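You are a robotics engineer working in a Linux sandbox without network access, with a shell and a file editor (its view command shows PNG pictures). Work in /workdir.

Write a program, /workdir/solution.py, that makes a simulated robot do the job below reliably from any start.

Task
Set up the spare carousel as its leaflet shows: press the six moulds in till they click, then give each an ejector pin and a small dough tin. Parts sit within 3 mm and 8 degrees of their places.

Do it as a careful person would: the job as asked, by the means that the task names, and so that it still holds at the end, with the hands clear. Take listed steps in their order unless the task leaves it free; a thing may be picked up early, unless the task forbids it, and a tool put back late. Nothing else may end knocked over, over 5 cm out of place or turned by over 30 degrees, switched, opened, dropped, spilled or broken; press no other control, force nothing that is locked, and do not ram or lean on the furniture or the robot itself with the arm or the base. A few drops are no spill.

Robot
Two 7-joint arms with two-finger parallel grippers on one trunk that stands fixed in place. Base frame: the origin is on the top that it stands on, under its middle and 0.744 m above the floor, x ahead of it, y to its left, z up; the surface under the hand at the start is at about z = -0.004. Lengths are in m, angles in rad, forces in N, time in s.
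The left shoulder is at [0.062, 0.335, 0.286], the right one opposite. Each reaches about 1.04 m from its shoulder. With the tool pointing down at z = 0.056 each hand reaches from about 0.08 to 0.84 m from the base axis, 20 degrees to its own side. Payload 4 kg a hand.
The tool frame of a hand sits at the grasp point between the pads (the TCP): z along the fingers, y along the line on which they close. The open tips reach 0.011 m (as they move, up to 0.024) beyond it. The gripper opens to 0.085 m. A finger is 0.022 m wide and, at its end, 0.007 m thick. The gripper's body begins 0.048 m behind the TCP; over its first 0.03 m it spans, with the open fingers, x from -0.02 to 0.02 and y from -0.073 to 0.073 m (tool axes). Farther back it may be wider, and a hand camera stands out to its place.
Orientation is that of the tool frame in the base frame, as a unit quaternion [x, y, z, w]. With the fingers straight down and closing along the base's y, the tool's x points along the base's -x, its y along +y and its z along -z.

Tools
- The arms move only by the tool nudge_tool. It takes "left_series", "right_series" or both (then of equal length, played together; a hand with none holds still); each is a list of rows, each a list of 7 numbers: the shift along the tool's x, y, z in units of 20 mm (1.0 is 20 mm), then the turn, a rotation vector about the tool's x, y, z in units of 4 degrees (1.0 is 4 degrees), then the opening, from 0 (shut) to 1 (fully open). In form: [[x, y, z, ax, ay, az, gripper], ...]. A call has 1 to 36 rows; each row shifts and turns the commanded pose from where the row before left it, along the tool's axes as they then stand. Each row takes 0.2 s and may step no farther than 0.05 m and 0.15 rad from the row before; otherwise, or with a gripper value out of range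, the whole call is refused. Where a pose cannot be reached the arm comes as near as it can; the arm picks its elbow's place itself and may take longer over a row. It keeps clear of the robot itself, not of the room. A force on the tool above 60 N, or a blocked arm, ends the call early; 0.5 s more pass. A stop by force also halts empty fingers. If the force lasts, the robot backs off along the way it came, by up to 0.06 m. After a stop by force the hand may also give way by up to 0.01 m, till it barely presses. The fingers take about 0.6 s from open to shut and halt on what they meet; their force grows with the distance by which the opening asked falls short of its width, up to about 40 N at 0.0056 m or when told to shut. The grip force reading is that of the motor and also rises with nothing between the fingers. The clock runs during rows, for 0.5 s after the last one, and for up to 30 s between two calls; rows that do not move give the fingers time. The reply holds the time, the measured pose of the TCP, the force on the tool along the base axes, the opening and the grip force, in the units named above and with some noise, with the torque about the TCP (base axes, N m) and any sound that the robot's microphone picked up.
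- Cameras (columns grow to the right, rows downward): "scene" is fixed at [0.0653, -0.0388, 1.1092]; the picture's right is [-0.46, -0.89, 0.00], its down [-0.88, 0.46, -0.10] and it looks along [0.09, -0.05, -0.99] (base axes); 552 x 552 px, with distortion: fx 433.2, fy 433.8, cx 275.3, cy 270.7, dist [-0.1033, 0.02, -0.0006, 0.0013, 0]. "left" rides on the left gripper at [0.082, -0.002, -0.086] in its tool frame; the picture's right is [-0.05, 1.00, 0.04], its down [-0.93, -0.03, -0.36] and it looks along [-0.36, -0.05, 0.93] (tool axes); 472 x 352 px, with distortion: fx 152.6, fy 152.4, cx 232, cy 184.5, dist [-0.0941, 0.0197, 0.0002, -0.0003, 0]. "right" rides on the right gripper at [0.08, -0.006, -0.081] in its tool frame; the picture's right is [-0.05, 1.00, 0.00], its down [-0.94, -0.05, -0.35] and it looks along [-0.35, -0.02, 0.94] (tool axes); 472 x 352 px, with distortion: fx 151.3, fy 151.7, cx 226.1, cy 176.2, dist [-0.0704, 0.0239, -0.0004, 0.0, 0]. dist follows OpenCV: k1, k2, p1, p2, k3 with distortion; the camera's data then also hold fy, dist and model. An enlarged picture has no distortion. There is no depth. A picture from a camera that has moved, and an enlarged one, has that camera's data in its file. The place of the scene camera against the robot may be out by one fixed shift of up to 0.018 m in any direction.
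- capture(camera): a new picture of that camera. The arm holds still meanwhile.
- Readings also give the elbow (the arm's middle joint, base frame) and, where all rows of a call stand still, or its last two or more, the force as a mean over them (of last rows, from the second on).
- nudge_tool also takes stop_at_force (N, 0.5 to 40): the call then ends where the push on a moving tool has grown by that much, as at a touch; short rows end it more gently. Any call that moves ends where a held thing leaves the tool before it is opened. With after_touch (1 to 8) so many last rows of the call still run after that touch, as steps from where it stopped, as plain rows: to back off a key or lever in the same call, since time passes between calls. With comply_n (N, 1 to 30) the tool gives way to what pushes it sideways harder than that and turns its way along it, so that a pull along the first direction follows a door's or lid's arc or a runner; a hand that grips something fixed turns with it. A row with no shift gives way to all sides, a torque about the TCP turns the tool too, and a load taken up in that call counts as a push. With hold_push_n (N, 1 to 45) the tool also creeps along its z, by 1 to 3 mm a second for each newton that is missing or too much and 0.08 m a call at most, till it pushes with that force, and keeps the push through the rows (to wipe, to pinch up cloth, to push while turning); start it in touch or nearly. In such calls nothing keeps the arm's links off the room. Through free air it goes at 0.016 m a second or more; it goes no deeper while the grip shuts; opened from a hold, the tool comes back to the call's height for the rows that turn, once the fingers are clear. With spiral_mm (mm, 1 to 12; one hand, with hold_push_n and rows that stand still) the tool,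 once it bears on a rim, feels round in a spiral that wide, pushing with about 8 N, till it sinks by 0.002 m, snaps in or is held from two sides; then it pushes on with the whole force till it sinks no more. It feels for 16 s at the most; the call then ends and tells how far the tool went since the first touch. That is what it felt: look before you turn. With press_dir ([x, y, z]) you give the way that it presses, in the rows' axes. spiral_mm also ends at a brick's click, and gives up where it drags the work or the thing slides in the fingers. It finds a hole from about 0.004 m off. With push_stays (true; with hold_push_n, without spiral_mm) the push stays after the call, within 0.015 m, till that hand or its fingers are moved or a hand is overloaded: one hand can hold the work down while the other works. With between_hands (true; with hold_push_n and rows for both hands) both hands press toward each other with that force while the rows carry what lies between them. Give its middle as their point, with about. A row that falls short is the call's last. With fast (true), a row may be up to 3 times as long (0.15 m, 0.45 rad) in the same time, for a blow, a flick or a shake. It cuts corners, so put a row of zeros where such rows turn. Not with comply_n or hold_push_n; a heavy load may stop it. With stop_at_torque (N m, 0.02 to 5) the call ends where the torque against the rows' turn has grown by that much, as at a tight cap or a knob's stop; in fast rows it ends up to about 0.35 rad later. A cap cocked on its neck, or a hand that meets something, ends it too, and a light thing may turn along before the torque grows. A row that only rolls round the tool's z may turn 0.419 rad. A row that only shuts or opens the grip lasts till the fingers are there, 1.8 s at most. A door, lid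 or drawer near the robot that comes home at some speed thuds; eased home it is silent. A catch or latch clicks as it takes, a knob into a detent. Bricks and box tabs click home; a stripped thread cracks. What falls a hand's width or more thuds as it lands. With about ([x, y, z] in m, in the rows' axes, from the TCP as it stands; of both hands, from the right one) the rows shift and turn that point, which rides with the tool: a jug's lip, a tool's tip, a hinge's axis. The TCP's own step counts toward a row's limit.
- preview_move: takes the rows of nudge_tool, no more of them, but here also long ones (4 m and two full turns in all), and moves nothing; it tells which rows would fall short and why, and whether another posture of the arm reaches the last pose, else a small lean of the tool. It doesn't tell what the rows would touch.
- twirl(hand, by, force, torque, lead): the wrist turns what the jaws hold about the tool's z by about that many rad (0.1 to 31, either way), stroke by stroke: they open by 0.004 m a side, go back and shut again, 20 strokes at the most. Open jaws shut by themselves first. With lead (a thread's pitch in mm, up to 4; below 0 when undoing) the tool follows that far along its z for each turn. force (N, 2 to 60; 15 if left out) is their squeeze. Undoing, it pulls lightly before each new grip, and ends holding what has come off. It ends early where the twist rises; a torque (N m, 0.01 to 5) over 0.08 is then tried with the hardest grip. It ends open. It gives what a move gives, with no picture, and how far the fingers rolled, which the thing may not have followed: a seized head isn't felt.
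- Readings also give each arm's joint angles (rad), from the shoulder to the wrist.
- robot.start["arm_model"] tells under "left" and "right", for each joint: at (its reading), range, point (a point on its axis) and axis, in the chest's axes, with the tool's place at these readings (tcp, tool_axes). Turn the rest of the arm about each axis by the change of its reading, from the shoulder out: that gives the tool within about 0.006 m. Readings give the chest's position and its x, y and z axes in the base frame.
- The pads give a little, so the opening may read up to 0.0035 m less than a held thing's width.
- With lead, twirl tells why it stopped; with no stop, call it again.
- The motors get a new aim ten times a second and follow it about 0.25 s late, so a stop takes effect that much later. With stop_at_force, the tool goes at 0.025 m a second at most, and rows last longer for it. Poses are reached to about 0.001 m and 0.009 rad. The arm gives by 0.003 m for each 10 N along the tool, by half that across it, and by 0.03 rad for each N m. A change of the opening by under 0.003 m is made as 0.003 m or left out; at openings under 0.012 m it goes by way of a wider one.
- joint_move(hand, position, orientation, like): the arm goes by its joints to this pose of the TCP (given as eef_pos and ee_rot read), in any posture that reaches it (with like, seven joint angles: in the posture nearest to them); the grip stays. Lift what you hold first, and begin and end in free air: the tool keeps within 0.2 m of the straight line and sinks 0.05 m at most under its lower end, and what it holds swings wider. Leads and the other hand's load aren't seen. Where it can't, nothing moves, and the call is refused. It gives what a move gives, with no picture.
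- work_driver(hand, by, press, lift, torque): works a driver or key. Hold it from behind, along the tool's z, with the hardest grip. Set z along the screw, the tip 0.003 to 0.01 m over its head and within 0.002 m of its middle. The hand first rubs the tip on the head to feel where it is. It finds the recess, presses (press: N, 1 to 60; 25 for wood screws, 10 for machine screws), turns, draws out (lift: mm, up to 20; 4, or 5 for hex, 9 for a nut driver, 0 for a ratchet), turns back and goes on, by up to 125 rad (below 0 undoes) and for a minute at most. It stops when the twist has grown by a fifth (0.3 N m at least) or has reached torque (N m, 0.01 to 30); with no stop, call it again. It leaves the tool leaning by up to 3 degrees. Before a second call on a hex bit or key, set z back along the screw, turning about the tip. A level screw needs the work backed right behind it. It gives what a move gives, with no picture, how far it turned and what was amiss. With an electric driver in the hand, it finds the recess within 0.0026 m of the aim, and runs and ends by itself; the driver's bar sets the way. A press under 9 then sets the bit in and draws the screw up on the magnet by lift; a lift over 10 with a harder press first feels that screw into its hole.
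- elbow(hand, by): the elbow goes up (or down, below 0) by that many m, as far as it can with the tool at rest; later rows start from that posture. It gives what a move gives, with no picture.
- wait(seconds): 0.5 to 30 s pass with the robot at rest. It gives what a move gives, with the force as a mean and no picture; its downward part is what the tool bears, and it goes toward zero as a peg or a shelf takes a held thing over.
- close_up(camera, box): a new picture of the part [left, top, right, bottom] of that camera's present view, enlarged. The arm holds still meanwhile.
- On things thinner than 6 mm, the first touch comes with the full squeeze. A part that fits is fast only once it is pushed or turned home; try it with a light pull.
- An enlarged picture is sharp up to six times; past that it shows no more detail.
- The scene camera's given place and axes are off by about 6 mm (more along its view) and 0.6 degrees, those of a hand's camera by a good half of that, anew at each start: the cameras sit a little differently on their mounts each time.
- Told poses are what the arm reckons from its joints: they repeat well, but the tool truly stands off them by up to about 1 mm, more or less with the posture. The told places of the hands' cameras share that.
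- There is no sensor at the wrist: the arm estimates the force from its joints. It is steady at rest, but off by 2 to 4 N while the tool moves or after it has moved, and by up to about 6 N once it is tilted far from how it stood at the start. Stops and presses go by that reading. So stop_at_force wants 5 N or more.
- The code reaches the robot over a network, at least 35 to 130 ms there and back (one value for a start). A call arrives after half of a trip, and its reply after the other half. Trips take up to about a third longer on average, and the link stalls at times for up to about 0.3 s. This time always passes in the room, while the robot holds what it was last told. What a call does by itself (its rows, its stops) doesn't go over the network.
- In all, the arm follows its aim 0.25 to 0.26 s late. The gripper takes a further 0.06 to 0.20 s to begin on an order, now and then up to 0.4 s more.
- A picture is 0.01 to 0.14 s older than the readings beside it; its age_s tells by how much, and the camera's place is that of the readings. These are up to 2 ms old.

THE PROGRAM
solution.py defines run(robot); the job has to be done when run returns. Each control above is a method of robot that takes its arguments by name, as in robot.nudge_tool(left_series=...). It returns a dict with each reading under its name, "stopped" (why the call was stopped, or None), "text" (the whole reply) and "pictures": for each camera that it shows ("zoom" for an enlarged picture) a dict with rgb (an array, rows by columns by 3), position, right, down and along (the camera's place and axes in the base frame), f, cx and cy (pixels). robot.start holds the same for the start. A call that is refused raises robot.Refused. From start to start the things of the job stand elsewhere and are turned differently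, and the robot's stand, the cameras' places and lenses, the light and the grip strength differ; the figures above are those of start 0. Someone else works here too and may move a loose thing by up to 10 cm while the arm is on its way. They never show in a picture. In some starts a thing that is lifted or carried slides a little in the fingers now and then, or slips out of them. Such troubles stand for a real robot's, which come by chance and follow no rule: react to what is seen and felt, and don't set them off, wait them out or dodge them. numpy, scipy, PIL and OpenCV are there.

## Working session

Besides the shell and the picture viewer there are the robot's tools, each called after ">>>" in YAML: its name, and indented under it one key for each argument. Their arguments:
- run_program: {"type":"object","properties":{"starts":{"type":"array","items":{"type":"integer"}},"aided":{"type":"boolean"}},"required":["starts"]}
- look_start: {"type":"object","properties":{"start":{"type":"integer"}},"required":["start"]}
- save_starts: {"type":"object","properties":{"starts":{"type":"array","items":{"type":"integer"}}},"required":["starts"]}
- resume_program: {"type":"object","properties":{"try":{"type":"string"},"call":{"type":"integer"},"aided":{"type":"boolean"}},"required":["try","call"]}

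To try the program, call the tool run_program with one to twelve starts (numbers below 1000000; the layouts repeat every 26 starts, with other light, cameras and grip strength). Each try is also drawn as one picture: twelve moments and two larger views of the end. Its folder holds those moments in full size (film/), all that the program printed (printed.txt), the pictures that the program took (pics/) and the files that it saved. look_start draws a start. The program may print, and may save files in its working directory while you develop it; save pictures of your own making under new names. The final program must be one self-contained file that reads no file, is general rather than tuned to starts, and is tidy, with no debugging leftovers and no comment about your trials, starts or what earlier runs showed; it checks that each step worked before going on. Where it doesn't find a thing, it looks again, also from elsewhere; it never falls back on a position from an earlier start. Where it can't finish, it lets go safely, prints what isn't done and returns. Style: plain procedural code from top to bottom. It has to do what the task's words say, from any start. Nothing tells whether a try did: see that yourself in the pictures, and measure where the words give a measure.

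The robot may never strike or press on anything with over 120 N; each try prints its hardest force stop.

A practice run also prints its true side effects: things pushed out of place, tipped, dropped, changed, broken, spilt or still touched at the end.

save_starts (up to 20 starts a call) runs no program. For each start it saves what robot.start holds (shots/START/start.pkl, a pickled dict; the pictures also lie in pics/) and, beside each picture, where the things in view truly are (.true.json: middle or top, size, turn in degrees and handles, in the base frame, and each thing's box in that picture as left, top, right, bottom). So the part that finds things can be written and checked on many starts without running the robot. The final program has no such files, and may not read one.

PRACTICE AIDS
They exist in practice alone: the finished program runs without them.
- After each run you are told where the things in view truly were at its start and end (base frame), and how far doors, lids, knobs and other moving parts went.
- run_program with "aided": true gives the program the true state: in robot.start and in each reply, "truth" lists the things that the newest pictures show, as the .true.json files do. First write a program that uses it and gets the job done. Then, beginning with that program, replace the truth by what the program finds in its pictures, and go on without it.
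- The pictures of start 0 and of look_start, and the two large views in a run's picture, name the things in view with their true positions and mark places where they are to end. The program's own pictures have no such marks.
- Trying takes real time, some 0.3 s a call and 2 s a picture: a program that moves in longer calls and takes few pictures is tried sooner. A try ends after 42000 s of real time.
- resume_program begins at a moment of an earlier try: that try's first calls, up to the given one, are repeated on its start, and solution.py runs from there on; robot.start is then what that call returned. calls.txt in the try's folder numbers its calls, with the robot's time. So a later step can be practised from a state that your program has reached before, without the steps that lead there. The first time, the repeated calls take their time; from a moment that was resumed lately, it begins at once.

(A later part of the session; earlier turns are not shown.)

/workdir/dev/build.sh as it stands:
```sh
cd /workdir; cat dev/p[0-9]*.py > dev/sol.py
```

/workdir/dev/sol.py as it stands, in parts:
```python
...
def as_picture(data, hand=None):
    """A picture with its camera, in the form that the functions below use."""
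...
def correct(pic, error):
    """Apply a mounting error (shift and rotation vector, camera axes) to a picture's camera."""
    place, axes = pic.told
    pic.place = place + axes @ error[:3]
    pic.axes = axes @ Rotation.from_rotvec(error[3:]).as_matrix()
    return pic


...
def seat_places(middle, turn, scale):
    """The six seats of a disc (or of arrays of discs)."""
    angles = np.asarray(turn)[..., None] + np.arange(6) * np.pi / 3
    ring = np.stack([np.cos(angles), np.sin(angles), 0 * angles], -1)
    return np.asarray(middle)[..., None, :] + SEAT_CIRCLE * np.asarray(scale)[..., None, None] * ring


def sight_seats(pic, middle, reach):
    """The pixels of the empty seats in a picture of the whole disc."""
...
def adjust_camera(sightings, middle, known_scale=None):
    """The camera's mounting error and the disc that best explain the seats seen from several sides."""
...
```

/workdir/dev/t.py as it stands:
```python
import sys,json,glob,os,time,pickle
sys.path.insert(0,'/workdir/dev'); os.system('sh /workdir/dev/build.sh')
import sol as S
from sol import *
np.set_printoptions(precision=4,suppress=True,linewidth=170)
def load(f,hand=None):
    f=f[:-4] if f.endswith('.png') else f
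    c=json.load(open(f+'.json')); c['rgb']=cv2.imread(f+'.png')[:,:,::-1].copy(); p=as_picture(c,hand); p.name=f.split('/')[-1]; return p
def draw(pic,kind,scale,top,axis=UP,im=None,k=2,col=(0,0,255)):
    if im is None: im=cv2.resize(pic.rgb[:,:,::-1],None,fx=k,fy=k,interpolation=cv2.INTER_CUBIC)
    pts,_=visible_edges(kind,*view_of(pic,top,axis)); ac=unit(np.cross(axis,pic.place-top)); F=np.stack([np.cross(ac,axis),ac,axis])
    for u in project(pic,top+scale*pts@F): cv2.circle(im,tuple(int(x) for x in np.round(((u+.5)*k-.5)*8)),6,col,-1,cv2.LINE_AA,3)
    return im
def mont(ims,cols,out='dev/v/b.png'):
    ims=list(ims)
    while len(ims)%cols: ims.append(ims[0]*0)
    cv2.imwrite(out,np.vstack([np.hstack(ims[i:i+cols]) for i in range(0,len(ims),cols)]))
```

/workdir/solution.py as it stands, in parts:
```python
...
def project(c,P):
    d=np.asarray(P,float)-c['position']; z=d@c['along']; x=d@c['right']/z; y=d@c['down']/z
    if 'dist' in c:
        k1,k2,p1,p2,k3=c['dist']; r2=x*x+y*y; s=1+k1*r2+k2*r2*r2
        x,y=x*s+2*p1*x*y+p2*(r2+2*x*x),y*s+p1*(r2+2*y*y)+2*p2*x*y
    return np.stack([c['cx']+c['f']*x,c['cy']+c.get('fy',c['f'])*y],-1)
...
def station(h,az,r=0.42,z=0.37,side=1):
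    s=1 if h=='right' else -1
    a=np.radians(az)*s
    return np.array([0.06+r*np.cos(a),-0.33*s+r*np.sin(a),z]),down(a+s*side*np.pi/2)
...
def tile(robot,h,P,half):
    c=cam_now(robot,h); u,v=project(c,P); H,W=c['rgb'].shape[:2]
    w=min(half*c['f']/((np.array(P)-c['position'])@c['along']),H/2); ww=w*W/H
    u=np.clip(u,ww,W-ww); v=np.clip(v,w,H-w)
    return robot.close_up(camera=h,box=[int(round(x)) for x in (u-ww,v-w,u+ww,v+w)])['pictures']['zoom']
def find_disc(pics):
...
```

View /workdir/dev/v/b.png

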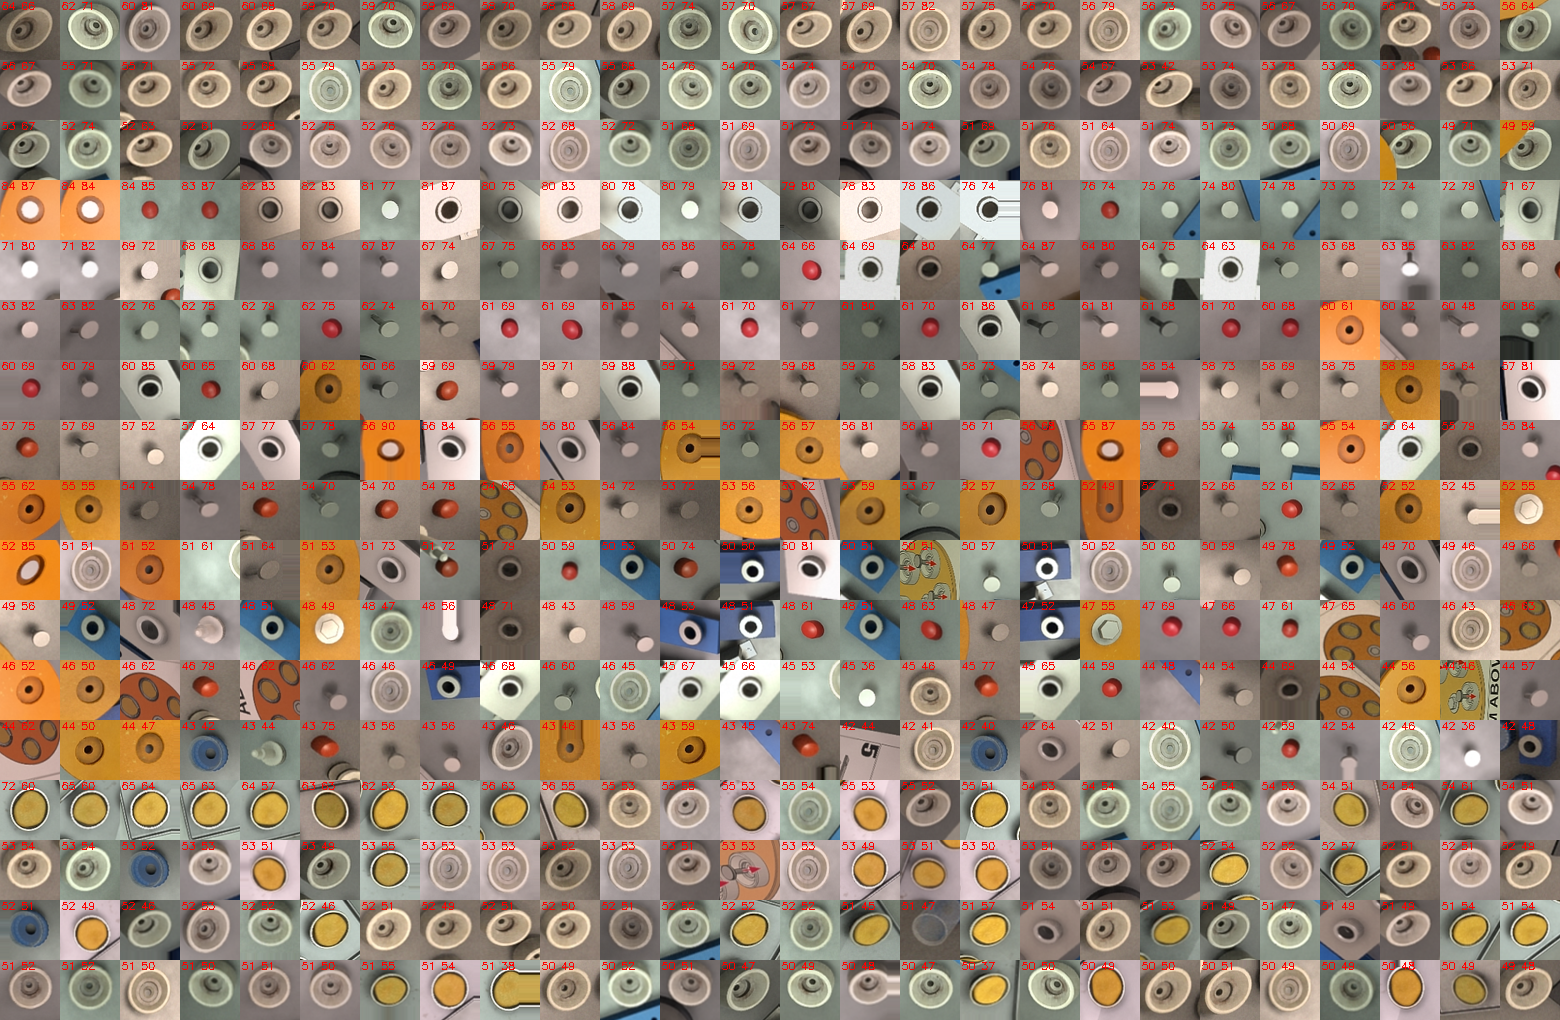

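```bash
cd /workdir && cat > dev/p1_head.py <<'E'
"""Set up the spare carousel: six moulds pressed in, then a pin in each, then a tin in each.

The hand cameras map the bench and are checked against the carousel's seats. Each part is
looked at before it is taken, again in the fingers, and once more in its place.
"""
from functools import lru_cache
from itertools import product
from types import SimpleNamespace

import cv2
import numpy as np
from scipy.optimize import least_squares, linear_sum_assignment
from scipy.spatial.transform import Rotation

UP = np.array([0.0, 0.0, 1.0])

# The kit at scale 1. Profiles are half cross-sections: radius and height from the top, in mm.
KINDS = ("mould", "pin", "tin")
PROFILES = {
    "mould": [(23.8, 0), (26.8, 0), (28.3, -1.5), (28.3, -24.4), (18, -24.4), (18, -33.2), (4.4, -33.2),
              (4.4, -18.5), (7.8, -15.4), (12.1, -15.4), (12.1, -10.4), (17.1, -10.4)],
    "pin": [(0, 0), (10.9, 0), (11.4, -0.5), (11.4, -4.9), (3.8, -4.9), (3.8, -35), (1.9, -37), (0, -37)],
    "tin": [(0, -3), (23.5, 0), (25.6, 0), (0, -16.6)],
    "seat": [(20, 0), (100, 0), (100, -16.6), (5.85, -16.6), (5.85, -8.9), (18.5, -8.9), (18.5, -1.5)],
}
WIDTH = {"mould": 0.0552, "pin": 0.0228, "tin": 0.0511}
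HEIGHT = {"mould": 0.0332, "pin": 0.037, "tin": 0.0166}
SEATED_TOP = {"seat": 0.0, "mould": 0.0248, "pin": 0.0146, "tin": 0.0316}
SEAT_CIRCLE = 0.0845
DISC_RADIUS = 0.121
DISC_TOP = 0.045
TRAY_TOP = 0.004

# The robot. Columns are upright cylinders: x, y, radius and top.
SIDE = {"right": 1, "left": -1}
SHOULDER = {"right": np.array([0.0602, -0.33, 0.2859]), "left": np.array([0.0602, 0.33, 0.2859])}
UPPER_ARM, FOREARM, WRIST_TO_TOOL = 0.4208, 0.3143, 0.3095
LOWEST_JOINTS = np.array([-3.0, -2.1, -3.0, 0.2, -2.9, -1.95, -2.7])
HIGHEST_JOINTS = np.array([3.0, 2.1, 3.0, 2.49, 2.9, 1.95, 2.7])
FULL_OPENING = 0.085
TRUNK_COLUMNS = [(0, 0, 0.053, 0.06), (0.033, 0, 0.036, 0.11), (-0.08, 0, 0.04, 0.125), (-0.03, 0, 0.032, 0.22),
                 (-0.06, 0, 0.032, 0.36), (-0.09, 0, 0.032, 0.5), (-0.13, 0, 0.05, 1.0),
                 (0.06, 0.33, 0.052, 0.35), (0.06, -0.33, 0.052, 0.35)]
SURVEY_HEIGHT = 0.37


def unit(vectors):
    return vectors / np.maximum(np.linalg.norm(vectors, axis=-1, keepdims=True), 1e-12)


def apart(first, second):
    """Distance as seen from above."""
    return np.linalg.norm(np.asarray(first)[..., :2] - np.asarray(second)[..., :2], axis=-1)


def level(angles):
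    """Level unit vectors at these angles from the x axis."""
    return np.stack([np.cos(angles), np.sin(angles), np.zeros_like(angles, float)], -1)
E
cat > dev/p3_arm.py <<'E'


# ---------------------------------------------------------------- a model of the arms

def pointing(heading, lean=0.0):
    """Tool axes for fingers that point down, with the camera toward heading and the tips leant that way."""
    heading, lean = np.broadcast_arrays(heading, lean)
    return Rotation.from_euler("ZY", np.stack([heading + np.pi, lean + np.pi], -1)).as_matrix()


def bearing_of(hand, place):
    offset = place - SHOULDER[hand]
    return np.arctan2(offset[..., 1], offset[..., 0])


def posture(hand, place, axes):
    """Joint angles with the elbow straight up, for a pose of the tool or for rows of poses."""
    wrist = place - WRIST_TO_TOOL * axes[..., 2]
    bearing = bearing_of(hand, wrist)
    out, up = apart(wrist, SHOULDER[hand]), wrist[..., 2] - SHOULDER[hand][2]
    bend = np.arccos(np.clip((out ** 2 + up ** 2 - UPPER_ARM ** 2 - FOREARM ** 2) / (2 * UPPER_ARM * FOREARM), -1, 1))
    pitch = np.arctan2(out, up) - np.arctan2(FOREARM * np.sin(bend), UPPER_ARM + FOREARM * np.cos(bend))
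    forearm = Rotation.from_euler("ZY", np.stack([bearing, pitch + bend], -1))
    local = forearm.inv().as_matrix() @ (axes * [-1, -1, 1])
    roll = np.arctan(local[..., 1, 2] / (local[..., 0, 2] + 1e-9))
    rest = Rotation.from_rotvec(-roll[..., None] * UP).as_matrix() @ local
    flex, spin = np.arctan2(rest[..., 0, 2], rest[..., 2, 2]), np.arctan2(rest[..., 1, 0], rest[..., 1, 1])
    side = SIDE[hand]
    return np.stack([side * bearing, pitch, 0 * pitch, bend, -side * roll, flex, -side * spin], -1)


def within_limits(joints):
    return ((joints > LOWEST_JOINTS) & (joints < HIGHEST_JOINTS)).all(-1)


def links(hand, joints):
    """Elbow, wrist, tool place and tool axes for rows of joint angles."""
    side = SIDE[hand]
    angles = np.atleast_2d(joints) * [side, 1, -side, 1, -side, 1, -side]
    upper = Rotation.from_euler("ZY", angles[:, :2])
    forearm = upper * Rotation.from_euler("ZY", angles[:, 2:4])
    axes = (forearm * Rotation.from_euler("ZYZ", angles[:, 4:])).as_matrix() * [-1, -1, 1]
    elbow = SHOULDER[hand] + UPPER_ARM * upper.apply(UP)
    wrist = elbow + FOREARM * forearm.apply(UP)
    return elbow, wrist, wrist + WRIST_TO_TOOL * axes[..., 2], axes


def tip_reach(opening):
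    """How far the finger tips reach beyond the tool's point."""
    return np.interp(opening, [0, 0.022, 0.04, 0.0545, 0.07, 0.085], [0.024, 0.0237, 0.0224, 0.0201, 0.0162, 0.0107])


def hand_spheres(opening):
    """The hand as spheres in the tool frame: x, y, z, radius and the room wanted around each."""
    half, tip = opening / 2, tip_reach(opening)
    finger = np.array([(0.007, half + 0.004, tip - 0.004, 0.005, 0.01), (-0.007, half + 0.004, tip - 0.004, 0.005, 0.01),
                       (0, half + 0.005, tip - 0.019, 0.012, 0.01), (0, half + 0.012, tip - 0.037, 0.015, 0.012),
                       (0, half + 0.017, tip - 0.055, 0.018, 0.015), (0, 0.05, -0.07, 0.023, 0.02),
                       (0.055, 0.025, -0.152, 0.035, 0.04)])
    body = [(0, 0, -0.095, 0.042, 0.025), (-0.04, 0, -0.09, 0.026, 0.03), (0.087, 0, -0.097, 0.032, 0.04)]
    body += [(0, 0, z, 0.05, 0.04) for z in (-0.15, -0.2, -0.25, -0.31)]
    return np.vstack([finger, finger * [1, -1, 1, 1, 1], body])


def arm_spheres(hand, joints, spheres):
    """Middles (for each row of joints), radii and wanted room of the hand's spheres and the arm's."""
    elbow, wrist, place, axes = links(hand, joints)
    arm = [elbow + share * (wrist - elbow) for share in (0, 0.25, 0.5, 0.75)]
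    arm += [elbow + share * (SHOULDER[hand] - elbow) for share in (0.2, 0.4)]
    middles = np.hstack([place[:, None] + spheres[:, :3] @ axes.transpose(0, 2, 1), np.stack(arm, 1)])
    return middles, np.r_[spheres[:, 3], [0.06] * len(arm)], np.r_[spheres[:, 4], [0.04] * len(arm)]


def crowding(hand, joints, spheres, columns):
    """For each row of joints and each sphere: 0 with all the room it wants, 1 where it meets a column."""
    middles, radii, wanted = arm_spheres(hand, joints, spheres)
    result = np.zeros(middles.shape[:2])
    for index, points in enumerate(middles.transpose(1, 0, 2)):
        margin, centre = radii[index] + wanted[index], points.mean(0)
        near = columns[(columns[:, 3] > points[:, 2].min() - margin)
                       & (apart(columns, centre) - columns[:, 2] < apart(points, centre).max() + margin)]
        beside, above = apart(points[:, None], near) - near[:, 2], points[:, 2:] - near[:, 3]
        gaps = np.hypot(beside.clip(0), above.clip(0)) + np.maximum(beside, above).clip(None, 0)
        result[:, index] = (margin - gaps.min(1, initial=margin)) / wanted[index]
    return result


def obstacles(job, hand, but=None):
    """All that a hand has to keep clear of, as columns, but for one loose part or one seat's parts."""
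    other = other_hand(hand)
    middles, radii, _ = arm_spheres(other, job.now[other + "_joint angles"], hand_spheres(FULL_OPENING))
    columns = TRUNK_COLUMNS + [(x, y, radius, 1.0) for (x, y, _), radius in zip(middles[0], radii)]
    x, y, top = job.middle
    columns += [(x, y, 9.0, bench_height(job)), (x, y, DISC_RADIUS * job.scale, top), (x, y, 0.017, top + 0.012)]
    columns += [(*seat[:2], 0.029 * job.scale, top + SEATED_TOP["tin" if count == 3 else "mould"] * job.scale)
                for index, (seat, count) in enumerate(zip(job.seats, job.filled)) if count and index != but]
    columns += [(*part.top[:2], WIDTH[part.kind] * job.scale / 2 + 0.002, part.top[2])
                for part in job.loose if part is not but]
    return np.vstack([columns, job.clutter])


def other_hand(hand):
    return "left" if hand == "right" else "right"


def bench_height(job):
    return job.middle[2] - DISC_TOP * job.scale


def detours(hand, joints):
    """A posture, and others with the tool raised above it or drawn toward the middle of its reach."""
    _, _, place, axes = links(hand, joints)
    inward = (0.38 - apart(place, SHOULDER[hand])) * level(bearing_of(hand, place))
    top = max(SURVEY_HEIGHT - place[0, 2], 0)
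    places = np.vstack([place + share * inward + rise * UP for share, rise in
                        ((0, 0.05), (0.2, 0.1), (0.6, 0.03), (1, 0.06), (0, top), (1, top), (1.3, top))])
    others = posture(hand, places, axes)
    return [joints, *others[within_limits(others)]]


def route(hand, start, goal, spheres, columns):
    """The shortest way by the joints that is no tighter than its ends, as postures; None if all collide."""
    allowed = np.maximum(crowding(hand, [start, goal], spheres, columns).max(0), 0.3) + 0.1
    ways = [np.array([start, first, second, goal]) for first in detours(hand, start) for second in detours(hand, goal)]
    best, least = None, 0.6
    for way in sorted(ways, key=lambda way: np.abs(np.diff(way, axis=0)).sum()):
        steps = [np.linspace(a, b, 2 + int(np.abs((b - a) * [4, 4, 4, 3, 2, 2, 1]).max() / 0.2))
                 for a, b in zip(way, way[1:])]
        excess = (crowding(hand, np.vstack(steps), spheres, columns) - allowed).max()
        if excess < least:
            best, least = way, excess
        if least <= 0:
            break
    return best
E
cat > dev/p4_move.py <<'E'


# ---------------------------------------------------------------- moving and looking

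def command(job, control, **arguments):
    """Use a control, keep its readings and note a click; True unless it was stopped."""
    job.now = control(**arguments)
    heard = job.now["text"].partition("heard:")[2]
    job.clicked = job.clicked or "snap" in heard or "click" in heard
    return not job.now["stopped"]


def tool_pose(readings, hand):
    return np.array(readings[hand + "_eef_pos"]), Rotation.from_quat(readings[hand + "_ee_rot"]).as_matrix()


def nudge(job, hand, rows, **options):
    """Play rows of shifts (m) and turns (rad) in the tool's axes, with the jaws as last set."""
    series = [[*(row[:3] / 0.02), *(np.degrees(row[3:]) / 4), job.opening[hand] / FULL_OPENING] for row in rows]
    return command(job, job.robot.nudge_tool, **{hand + "_series": np.array(series).tolist()}, **options)


def set_jaws(job, hand, opening):
    opening = float(np.clip(opening, 0, FULL_OPENING))
    if opening != job.opening[hand]:
        job.opening[hand] = opening
        nudge(job, hand, np.zeros((2, 6)))


def slide(job, hand, place, axes=None, step=0.02, **options):
    """A short straight move; True unless it was stopped."""
    here, turned = tool_pose(job.now, hand)
    spin = np.zeros(3) if axes is None else Rotation.from_matrix(turned.T @ axes).as_rotvec()
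    count = min(1 + int(max(np.linalg.norm(place - here) / step, np.linalg.norm(spin) / 0.08)), 36)
    frames = turned @ Rotation.from_rotvec(np.outer(np.arange(count), spin / count)).as_matrix()
    return nudge(job, hand, np.c_[(place - here) @ frames, np.tile(spin, (count, 1))] / count, **options)


def lower(job, hand, place, axes, force, step=0.004):
    """Go toward a pose till something is met twice at the same height; how far above the pose that is."""
    height = np.inf
    for _ in range(4):
        free = slide(job, hand, place, axes, step, stop_at_force=force)
        before, height = height, job.now[hand + "_eef_pos"][2] - place[2]
        if free or before - height < 0.001:
            break
    return height


def rise(job, hand, by):
    return slide(job, hand, tool_pose(job.now, hand)[0] + by * UP)


def travel(job, hand, place, axes):
    """Go to a pose in free air by a clear way; True if the tool got there."""
    goal = posture(hand, place, axes)
    start = np.array(job.now[hand + "_joint angles"])
    spheres = hand_spheres(job.now[hand + "_opening"])
    if job.held and job.held.hand == hand:
        spheres = np.vstack([spheres, (0, 0, 0.03, 0.03, 0.015)])
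    way = route(hand, start, goal, spheres, obstacles(job, hand)) if within_limits(goal) else None
    if way is None:
        return False
    job.parked.discard(hand)
    for first, second in zip(way, way[1:]):
        legs = int(np.ceil(np.abs((second - first) * [1, 1, 0.2, 0.7, 0.2, 0.2, 0.2]).max()))
        for joints in np.linspace(first, second, legs + 1)[1:]:
            _, _, places, frames = links(hand, joints)
            try:
                if not command(job, job.robot.joint_move, hand=hand, position=places[0].tolist(),
                               orientation=Rotation.from_matrix(frames[0]).as_quat().tolist(), like=joints.tolist()):
                    return False
            except job.robot.Refused:
                return False
    return np.linalg.norm(tool_pose(job.now, hand)[0] - place) < 0.01


def park(job, hand):
    """Fold an arm up, swung outward as far as it takes to leave the work to the other one."""
    if hand in job.parked:
        return
    for bearing in SIDE[hand] * np.radians(np.arange(45, -86, -10)):
        place = SHOULDER[hand] * [1, 1, 0] + 0.3 * level(bearing) + SURVEY_HEIGHT * UP
        if apart(place, job.middle) > 0.85:
            break
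    if travel(job, hand, place, pointing(bearing)):
        job.parked.add(hand)


def capture(job, hand):
    picture = as_picture(job.robot.capture(camera=hand)["pictures"][hand], hand)
    return correct(picture, job.camera_error.get(hand, np.zeros(6)))


def look(job, hand, points):
    """An enlarged picture from a hand's camera that takes in these points."""
    view = as_picture(job.robot.start["pictures"][hand])
    (first_place, first_axes), (place, axes) = tool_pose(job.robot.start, hand), tool_pose(job.now, hand)
    view.place, view.axes = place + axes @ first_axes.T @ (view.place - first_place), axes @ first_axes.T @ view.axes
    size = np.array(view.rgb.shape[1::-1])
    pixels = project(view, np.reshape(points, (-1, 3))).clip(0, size)
    half = size * max((np.ptp(pixels, axis=0) / size).max(), 1 / 6) / 2
    middle = np.clip((pixels.min(0) + pixels.max(0)) / 2, half, size - half)
    box = np.round(np.r_[middle - half, middle + half]).astype(int).tolist()
    picture = as_picture(job.robot.close_up(camera=hand, box=box)["pictures"]["zoom"], hand)
    return correct(picture, job.camera_error.get(hand, np.zeros(6)))


def around(middle, radius):
    return middle + radius * level(np.arange(12) * np.pi / 6)


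def view_from_above(job, hand, target, radius, height, turn):
    """Move over a target, as far as the arm's reach allows, and take its picture; None if it can't."""
    bearing = bearing_of(hand, target)
    place = SHOULDER[hand] + np.clip(apart(target, SHOULDER[hand]), 0.27, 0.58) * level(bearing)
    place = np.r_[(place - 0.025 * level(bearing + turn))[:2], height]
    park(job, other_hand(hand))
    if not travel(job, hand, place, pointing(bearing + turn)):
        return None
    set_jaws(job, hand, FULL_OPENING)
    return look(job, hand, around(target, radius))
E
cat > dev/p5_survey.py <<'E'


# ---------------------------------------------------------------- getting to know the bench

def raise_hands(job):
    """Bring both hands above all that stands on the bench, and in from the wall."""
    for hand in SIDE:
        place, _ = tool_pose(job.now, hand)
        place[2] = SURVEY_HEIGHT
        slide(job, hand, place)
        slide(job, hand, place - max(apart(place, SHOULDER[hand]) - 0.42, 0) * level(bearing_of(hand, place)))


def stations(job, bearings):
    """Places high over the work from which to look: hand, bearing from its shoulder, and place."""
    for hand, degrees in product(("left", "right"), bearings):
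        bearing = SIDE[hand] * np.radians(degrees)
        place = SHOULDER[hand] * [1, 1, 0] + 0.38 * level(bearing) + SURVEY_HEIGHT * UP
        if apart(place, job.middle) < 0.66:
            yield hand, bearing, place


def tiles(job, hand, bearing, place):
    """Two enlarged pictures of the bench under a station."""
    under = np.r_[place[:2], job.middle[2]]
    return [look(job, hand, around(under + out * level(bearing), 0.19)) for out in (-0.13, 0.2)]


def survey(job):
    """Map what stands on the bench; gives the enlarged pictures taken on the way."""
    pictures = []
    for hand, bearing, place in stations(job, (60, 30, 0, -30, -60, -90, -120)):
        park(job, other_hand(hand))
        heading = bearing + SIDE[hand] * np.pi / 2
        if travel(job, hand, place + 0.045 * level(bearing), pointing(heading)):
            frames = [capture(job, hand)]
            pictures += tiles(job, hand, bearing, place)
            for corner in (place, place - 0.045 * level(heading)):
                slide(job, hand, corner)
                frames.append(capture(job, hand))
    return pictures


def feel_disc(job, hand):
    """The height of the disc, by a light touch between its seats; None if that fails."""
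    between = (job.seats + np.roll(job.seats, 1, 0)) / 2
    spot = min(job.middle + 0.65 * (between - job.middle), key=lambda spot: abs(apart(spot, SHOULDER[hand]) - 0.4))
    axes = pointing(bearing_of(hand, spot) - 1.7)
    place = spot + tip_reach(0) * UP
    set_jaws(job, hand, 0)
    if not travel(job, hand, place + 0.04 * UP, axes):
        return None
    slide(job, hand, place + 0.015 * UP, axes, 0.005)
    above = lower(job, hand, place - 0.015 * UP, axes, 5, 0.001) - 0.015
    rise(job, hand, 0.08)
    return spot[2] + above if abs(above) < 0.013 else None


def calibrate(job, hand):
    """Find how a hand's camera is mounted from views of the disc; the first hand also measures the disc."""
    sightings = []
    for turn, height in ((1.7, 0.22), (0.85, SURVEY_HEIGHT), (0, 0.22), (-0.85, SURVEY_HEIGHT), (-1.7, 0.22)):
        picture = view_from_above(job, hand, job.middle, 0.135, height, turn)
        if picture:
            sightings.append((picture, sight_seats(picture, job.middle, 0.035)))
    error, job.middle, turn, job.scale, miss = adjust_camera(sightings, job.middle)
    job.seats = seat_places(job.middle, turn, job.scale)
    print("cal", hand, [len(s[1]) for s in sightings], error, job.middle, turn, job.scale, miss)
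    print("felt", feel_disc(job, hand))


def run(robot):
    job = SimpleNamespace(
        robot=robot, now=robot.start, clicked=False, held=None, parked=set(), camera_error={},
        opening={hand: FULL_OPENING for hand in SIDE},
        scale=1.0, seats=np.zeros((6, 3)), filled=[0] * 6, loose=[], clutter=np.zeros((0, 4)))
    job.middle, _ = find_disc([as_picture(picture) for picture in robot.start["pictures"].values()])
    raise_hands(job)
    survey(job)
    calibrate(job, "right")
    if apart(job.middle, SHOULDER["left"]) < 0.7:
        calibrate(job, "left")
E
cat > dev/log.py <<'E'


# ---- dev logging
np.set_printoptions(precision=4, suppress=True, linewidth=200)
_command = command
def command(job, control, **a):
    t0 = job.now["t"]
    hand = a.get("hand") or ("left" if "left_series" in a else "right")
    rows = a.get(hand + "_series")
    what = "jm %s q %s" % (np.array(a["position"]), np.round(a["like"], 2)) if "like" in a else "nudge n%d d%s g%.1f %s" % (len(rows), np.round(np.sum(rows, 0)[:3] * 20, 1), rows[-1][6] * 85, {k: v for k, v in a.items() if "series" not in k}) if rows else str(a)
    try:
        ok = _command(job, control, **a)
    except job.robot.Refused as e:
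        print("  !! REFUSED", hand, what, e)
        raise
    r = job.now
    x = [l for l in r["text"].split("\n") if not l.startswith(("t:", "left_", "right_", "chest", "left joints", "right joints"))]
    x = [l[:42] + "..force" if "changed by as much" in l else l for l in x]
    print("   %.0f %s %s -> %s F%s op %.1f/%.0f q3 %.2f %s" % (r["t"], hand[0], what, np.array(r[hand + "_eef_pos"]), r[hand + "_wrist_force"], r[hand + "_opening"] * 1000, r[hand + "_grasp_force"], r[hand + "_joint angles"][2], x or ""))
    return ok
_run = run
def run(robot):
    import traceback
    try:
        _run(robot)
    except Exception:
        traceback.print_exc(file=__import__("sys").stdout)
        print("CRASH")
    print("." * 1500)
E
cat > dev/mk.sh <<'E'
cd /workdir; cat dev/p[0-9]*.py dev/log.py > solution.py; python3 -m pyflakes solution.py 2>/dev/null; python3 -c "import solution"; wc -l dev/p[0-9]*.py | tail -1
E
sh dev/mk.sh; cat > dev/k1.py <<'E'
from t import *
for i in range(0,26,3):
    s=pickle.load(open(f'shots/{i}/start.pkl','rb'))
    for h in SIDE:
        e,w,p,R=links(h,s[h+'_joint angles']); p0,R0=tool_pose(s,h); q=posture(h,p0,R0); _,_,p2,R2=links(h,q)
        print(i,h,(p[0]-p0)*1000,abs(R[0]-R0).max().round(4),abs(p2[0]-p0).max().round(5),abs(R2[0]-R0).max().round(5))
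q=posture('right',np.array([.3,-.2,.05]),pointing(np.arange(5.),-.4)); print(q, links('right',q)[2], abs(links('right',q)[3]-pointing(np.arange(5.),-.4)).max())
job=SimpleNamespace(now=s,middle=np.array([.3,-.24,.04]),scale=1,seats=np.zeros((6,3)),filled=[0]*6,loose=[],clutter=np.zeros((0,4)))
t0=time.time();print(route('right',np.array(s['right_joint angles']),posture('right',np.array([.1,-.63,.37]),pointing(-1.5)),hand_spheres(.085),obstacles(job,'right')),time.time()-t0)
E
python3 dev/k1.py
```

```text
  663 total
0 right [-10.2476  -0.0104   2.2313] 0.0016 0.0 0.0
0 left [ 4.1549 -1.9438 -2.9827] 0.0021 0.0 0.0
3 right [-0.6737  2.606   1.5807] 0.0013 0.0 0.0
3 left [1.3977 1.503  0.1937] 0.0009 0.0 0.0
6 right [14.6556  1.8544 -8.4255] 0.0016 0.0 0.0
6 left [ 3.8996 -1.0617 -2.8534] 0.0015 0.0 0.0
9 right [ 2.0696 -0.5616 -0.0669] 0.0014 0.0 0.0
9 left [-6.9449 -0.7163  1.1215] 0.0007 0.0 0.0
12 right [-3.1378  3.7996  1.9846] 0.0005 0.0 0.0
12 left [1.4415 0.7874 0.011 ] 0.0023 0.0 0.0
15 right [-3.3302  2.6187  0.4285] 0.0006 0.0 0.0
15 left [ 2.4292 -0.3647 -1.2071] 0.0014 0.0 0.0
18 right [15.0112  0.6065 -7.3961] 0.0012 0.0 0.0
18 left [ 7.9735 -1.0357 -2.1469] 0.0018 0.0 0.0
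21 right [-3.321   4.7438  2.3053] 0.0007 0.0 0.0
21 left [0.7277 1.5456 0.5216] 0.0008 0.0 0.0
24 right [ 1.7815  0.0283 -0.4745] 0.0014 0.0 0.0
24 left [15.7387  0.8741 -7.1751] 0.0012 0.0 0.0
[[ 0.3463  0.6474  0.      2.0703 -0.1833  0.8108 -0.1938]
 [ 0.6492  0.6471  0.      2.0712  0.1858  0.8099  0.1962]
 [ 0.9012  0.5724  0.      2.3196  0.7154  0.5571  0.4291]
 [ 0.8842  0.5322  0.      2.6841 -0.8894 -0.4431  2.9921]
 [ 0.2364  0.55    0.      2.7653  0.449  -0.5501 -2.9477]] [[ 0.3  -0.2   0.05]
 [ 0.3  -0.2   0.05]
 [ 0.3  -0.2   0.05]
 [ 0.3  -0.2   0.05]
 [ 0.3  -0.2   0.05]] 7.753540864907649e-10
[[ 0.695   0.298  -0.087   1.4     0.026   1.443   2.361 ]
 [ 0.695   0.298  -0.087   1.4     0.026   1.443   2.361 ]
 [-1.4389 -0.025  -0.      1.682  -0.      1.4846 -0.0611]
 [-1.4389 -0.025  -0.      1.682  -0.      1.4846 -0.0611]] 0.009954452514648438
```

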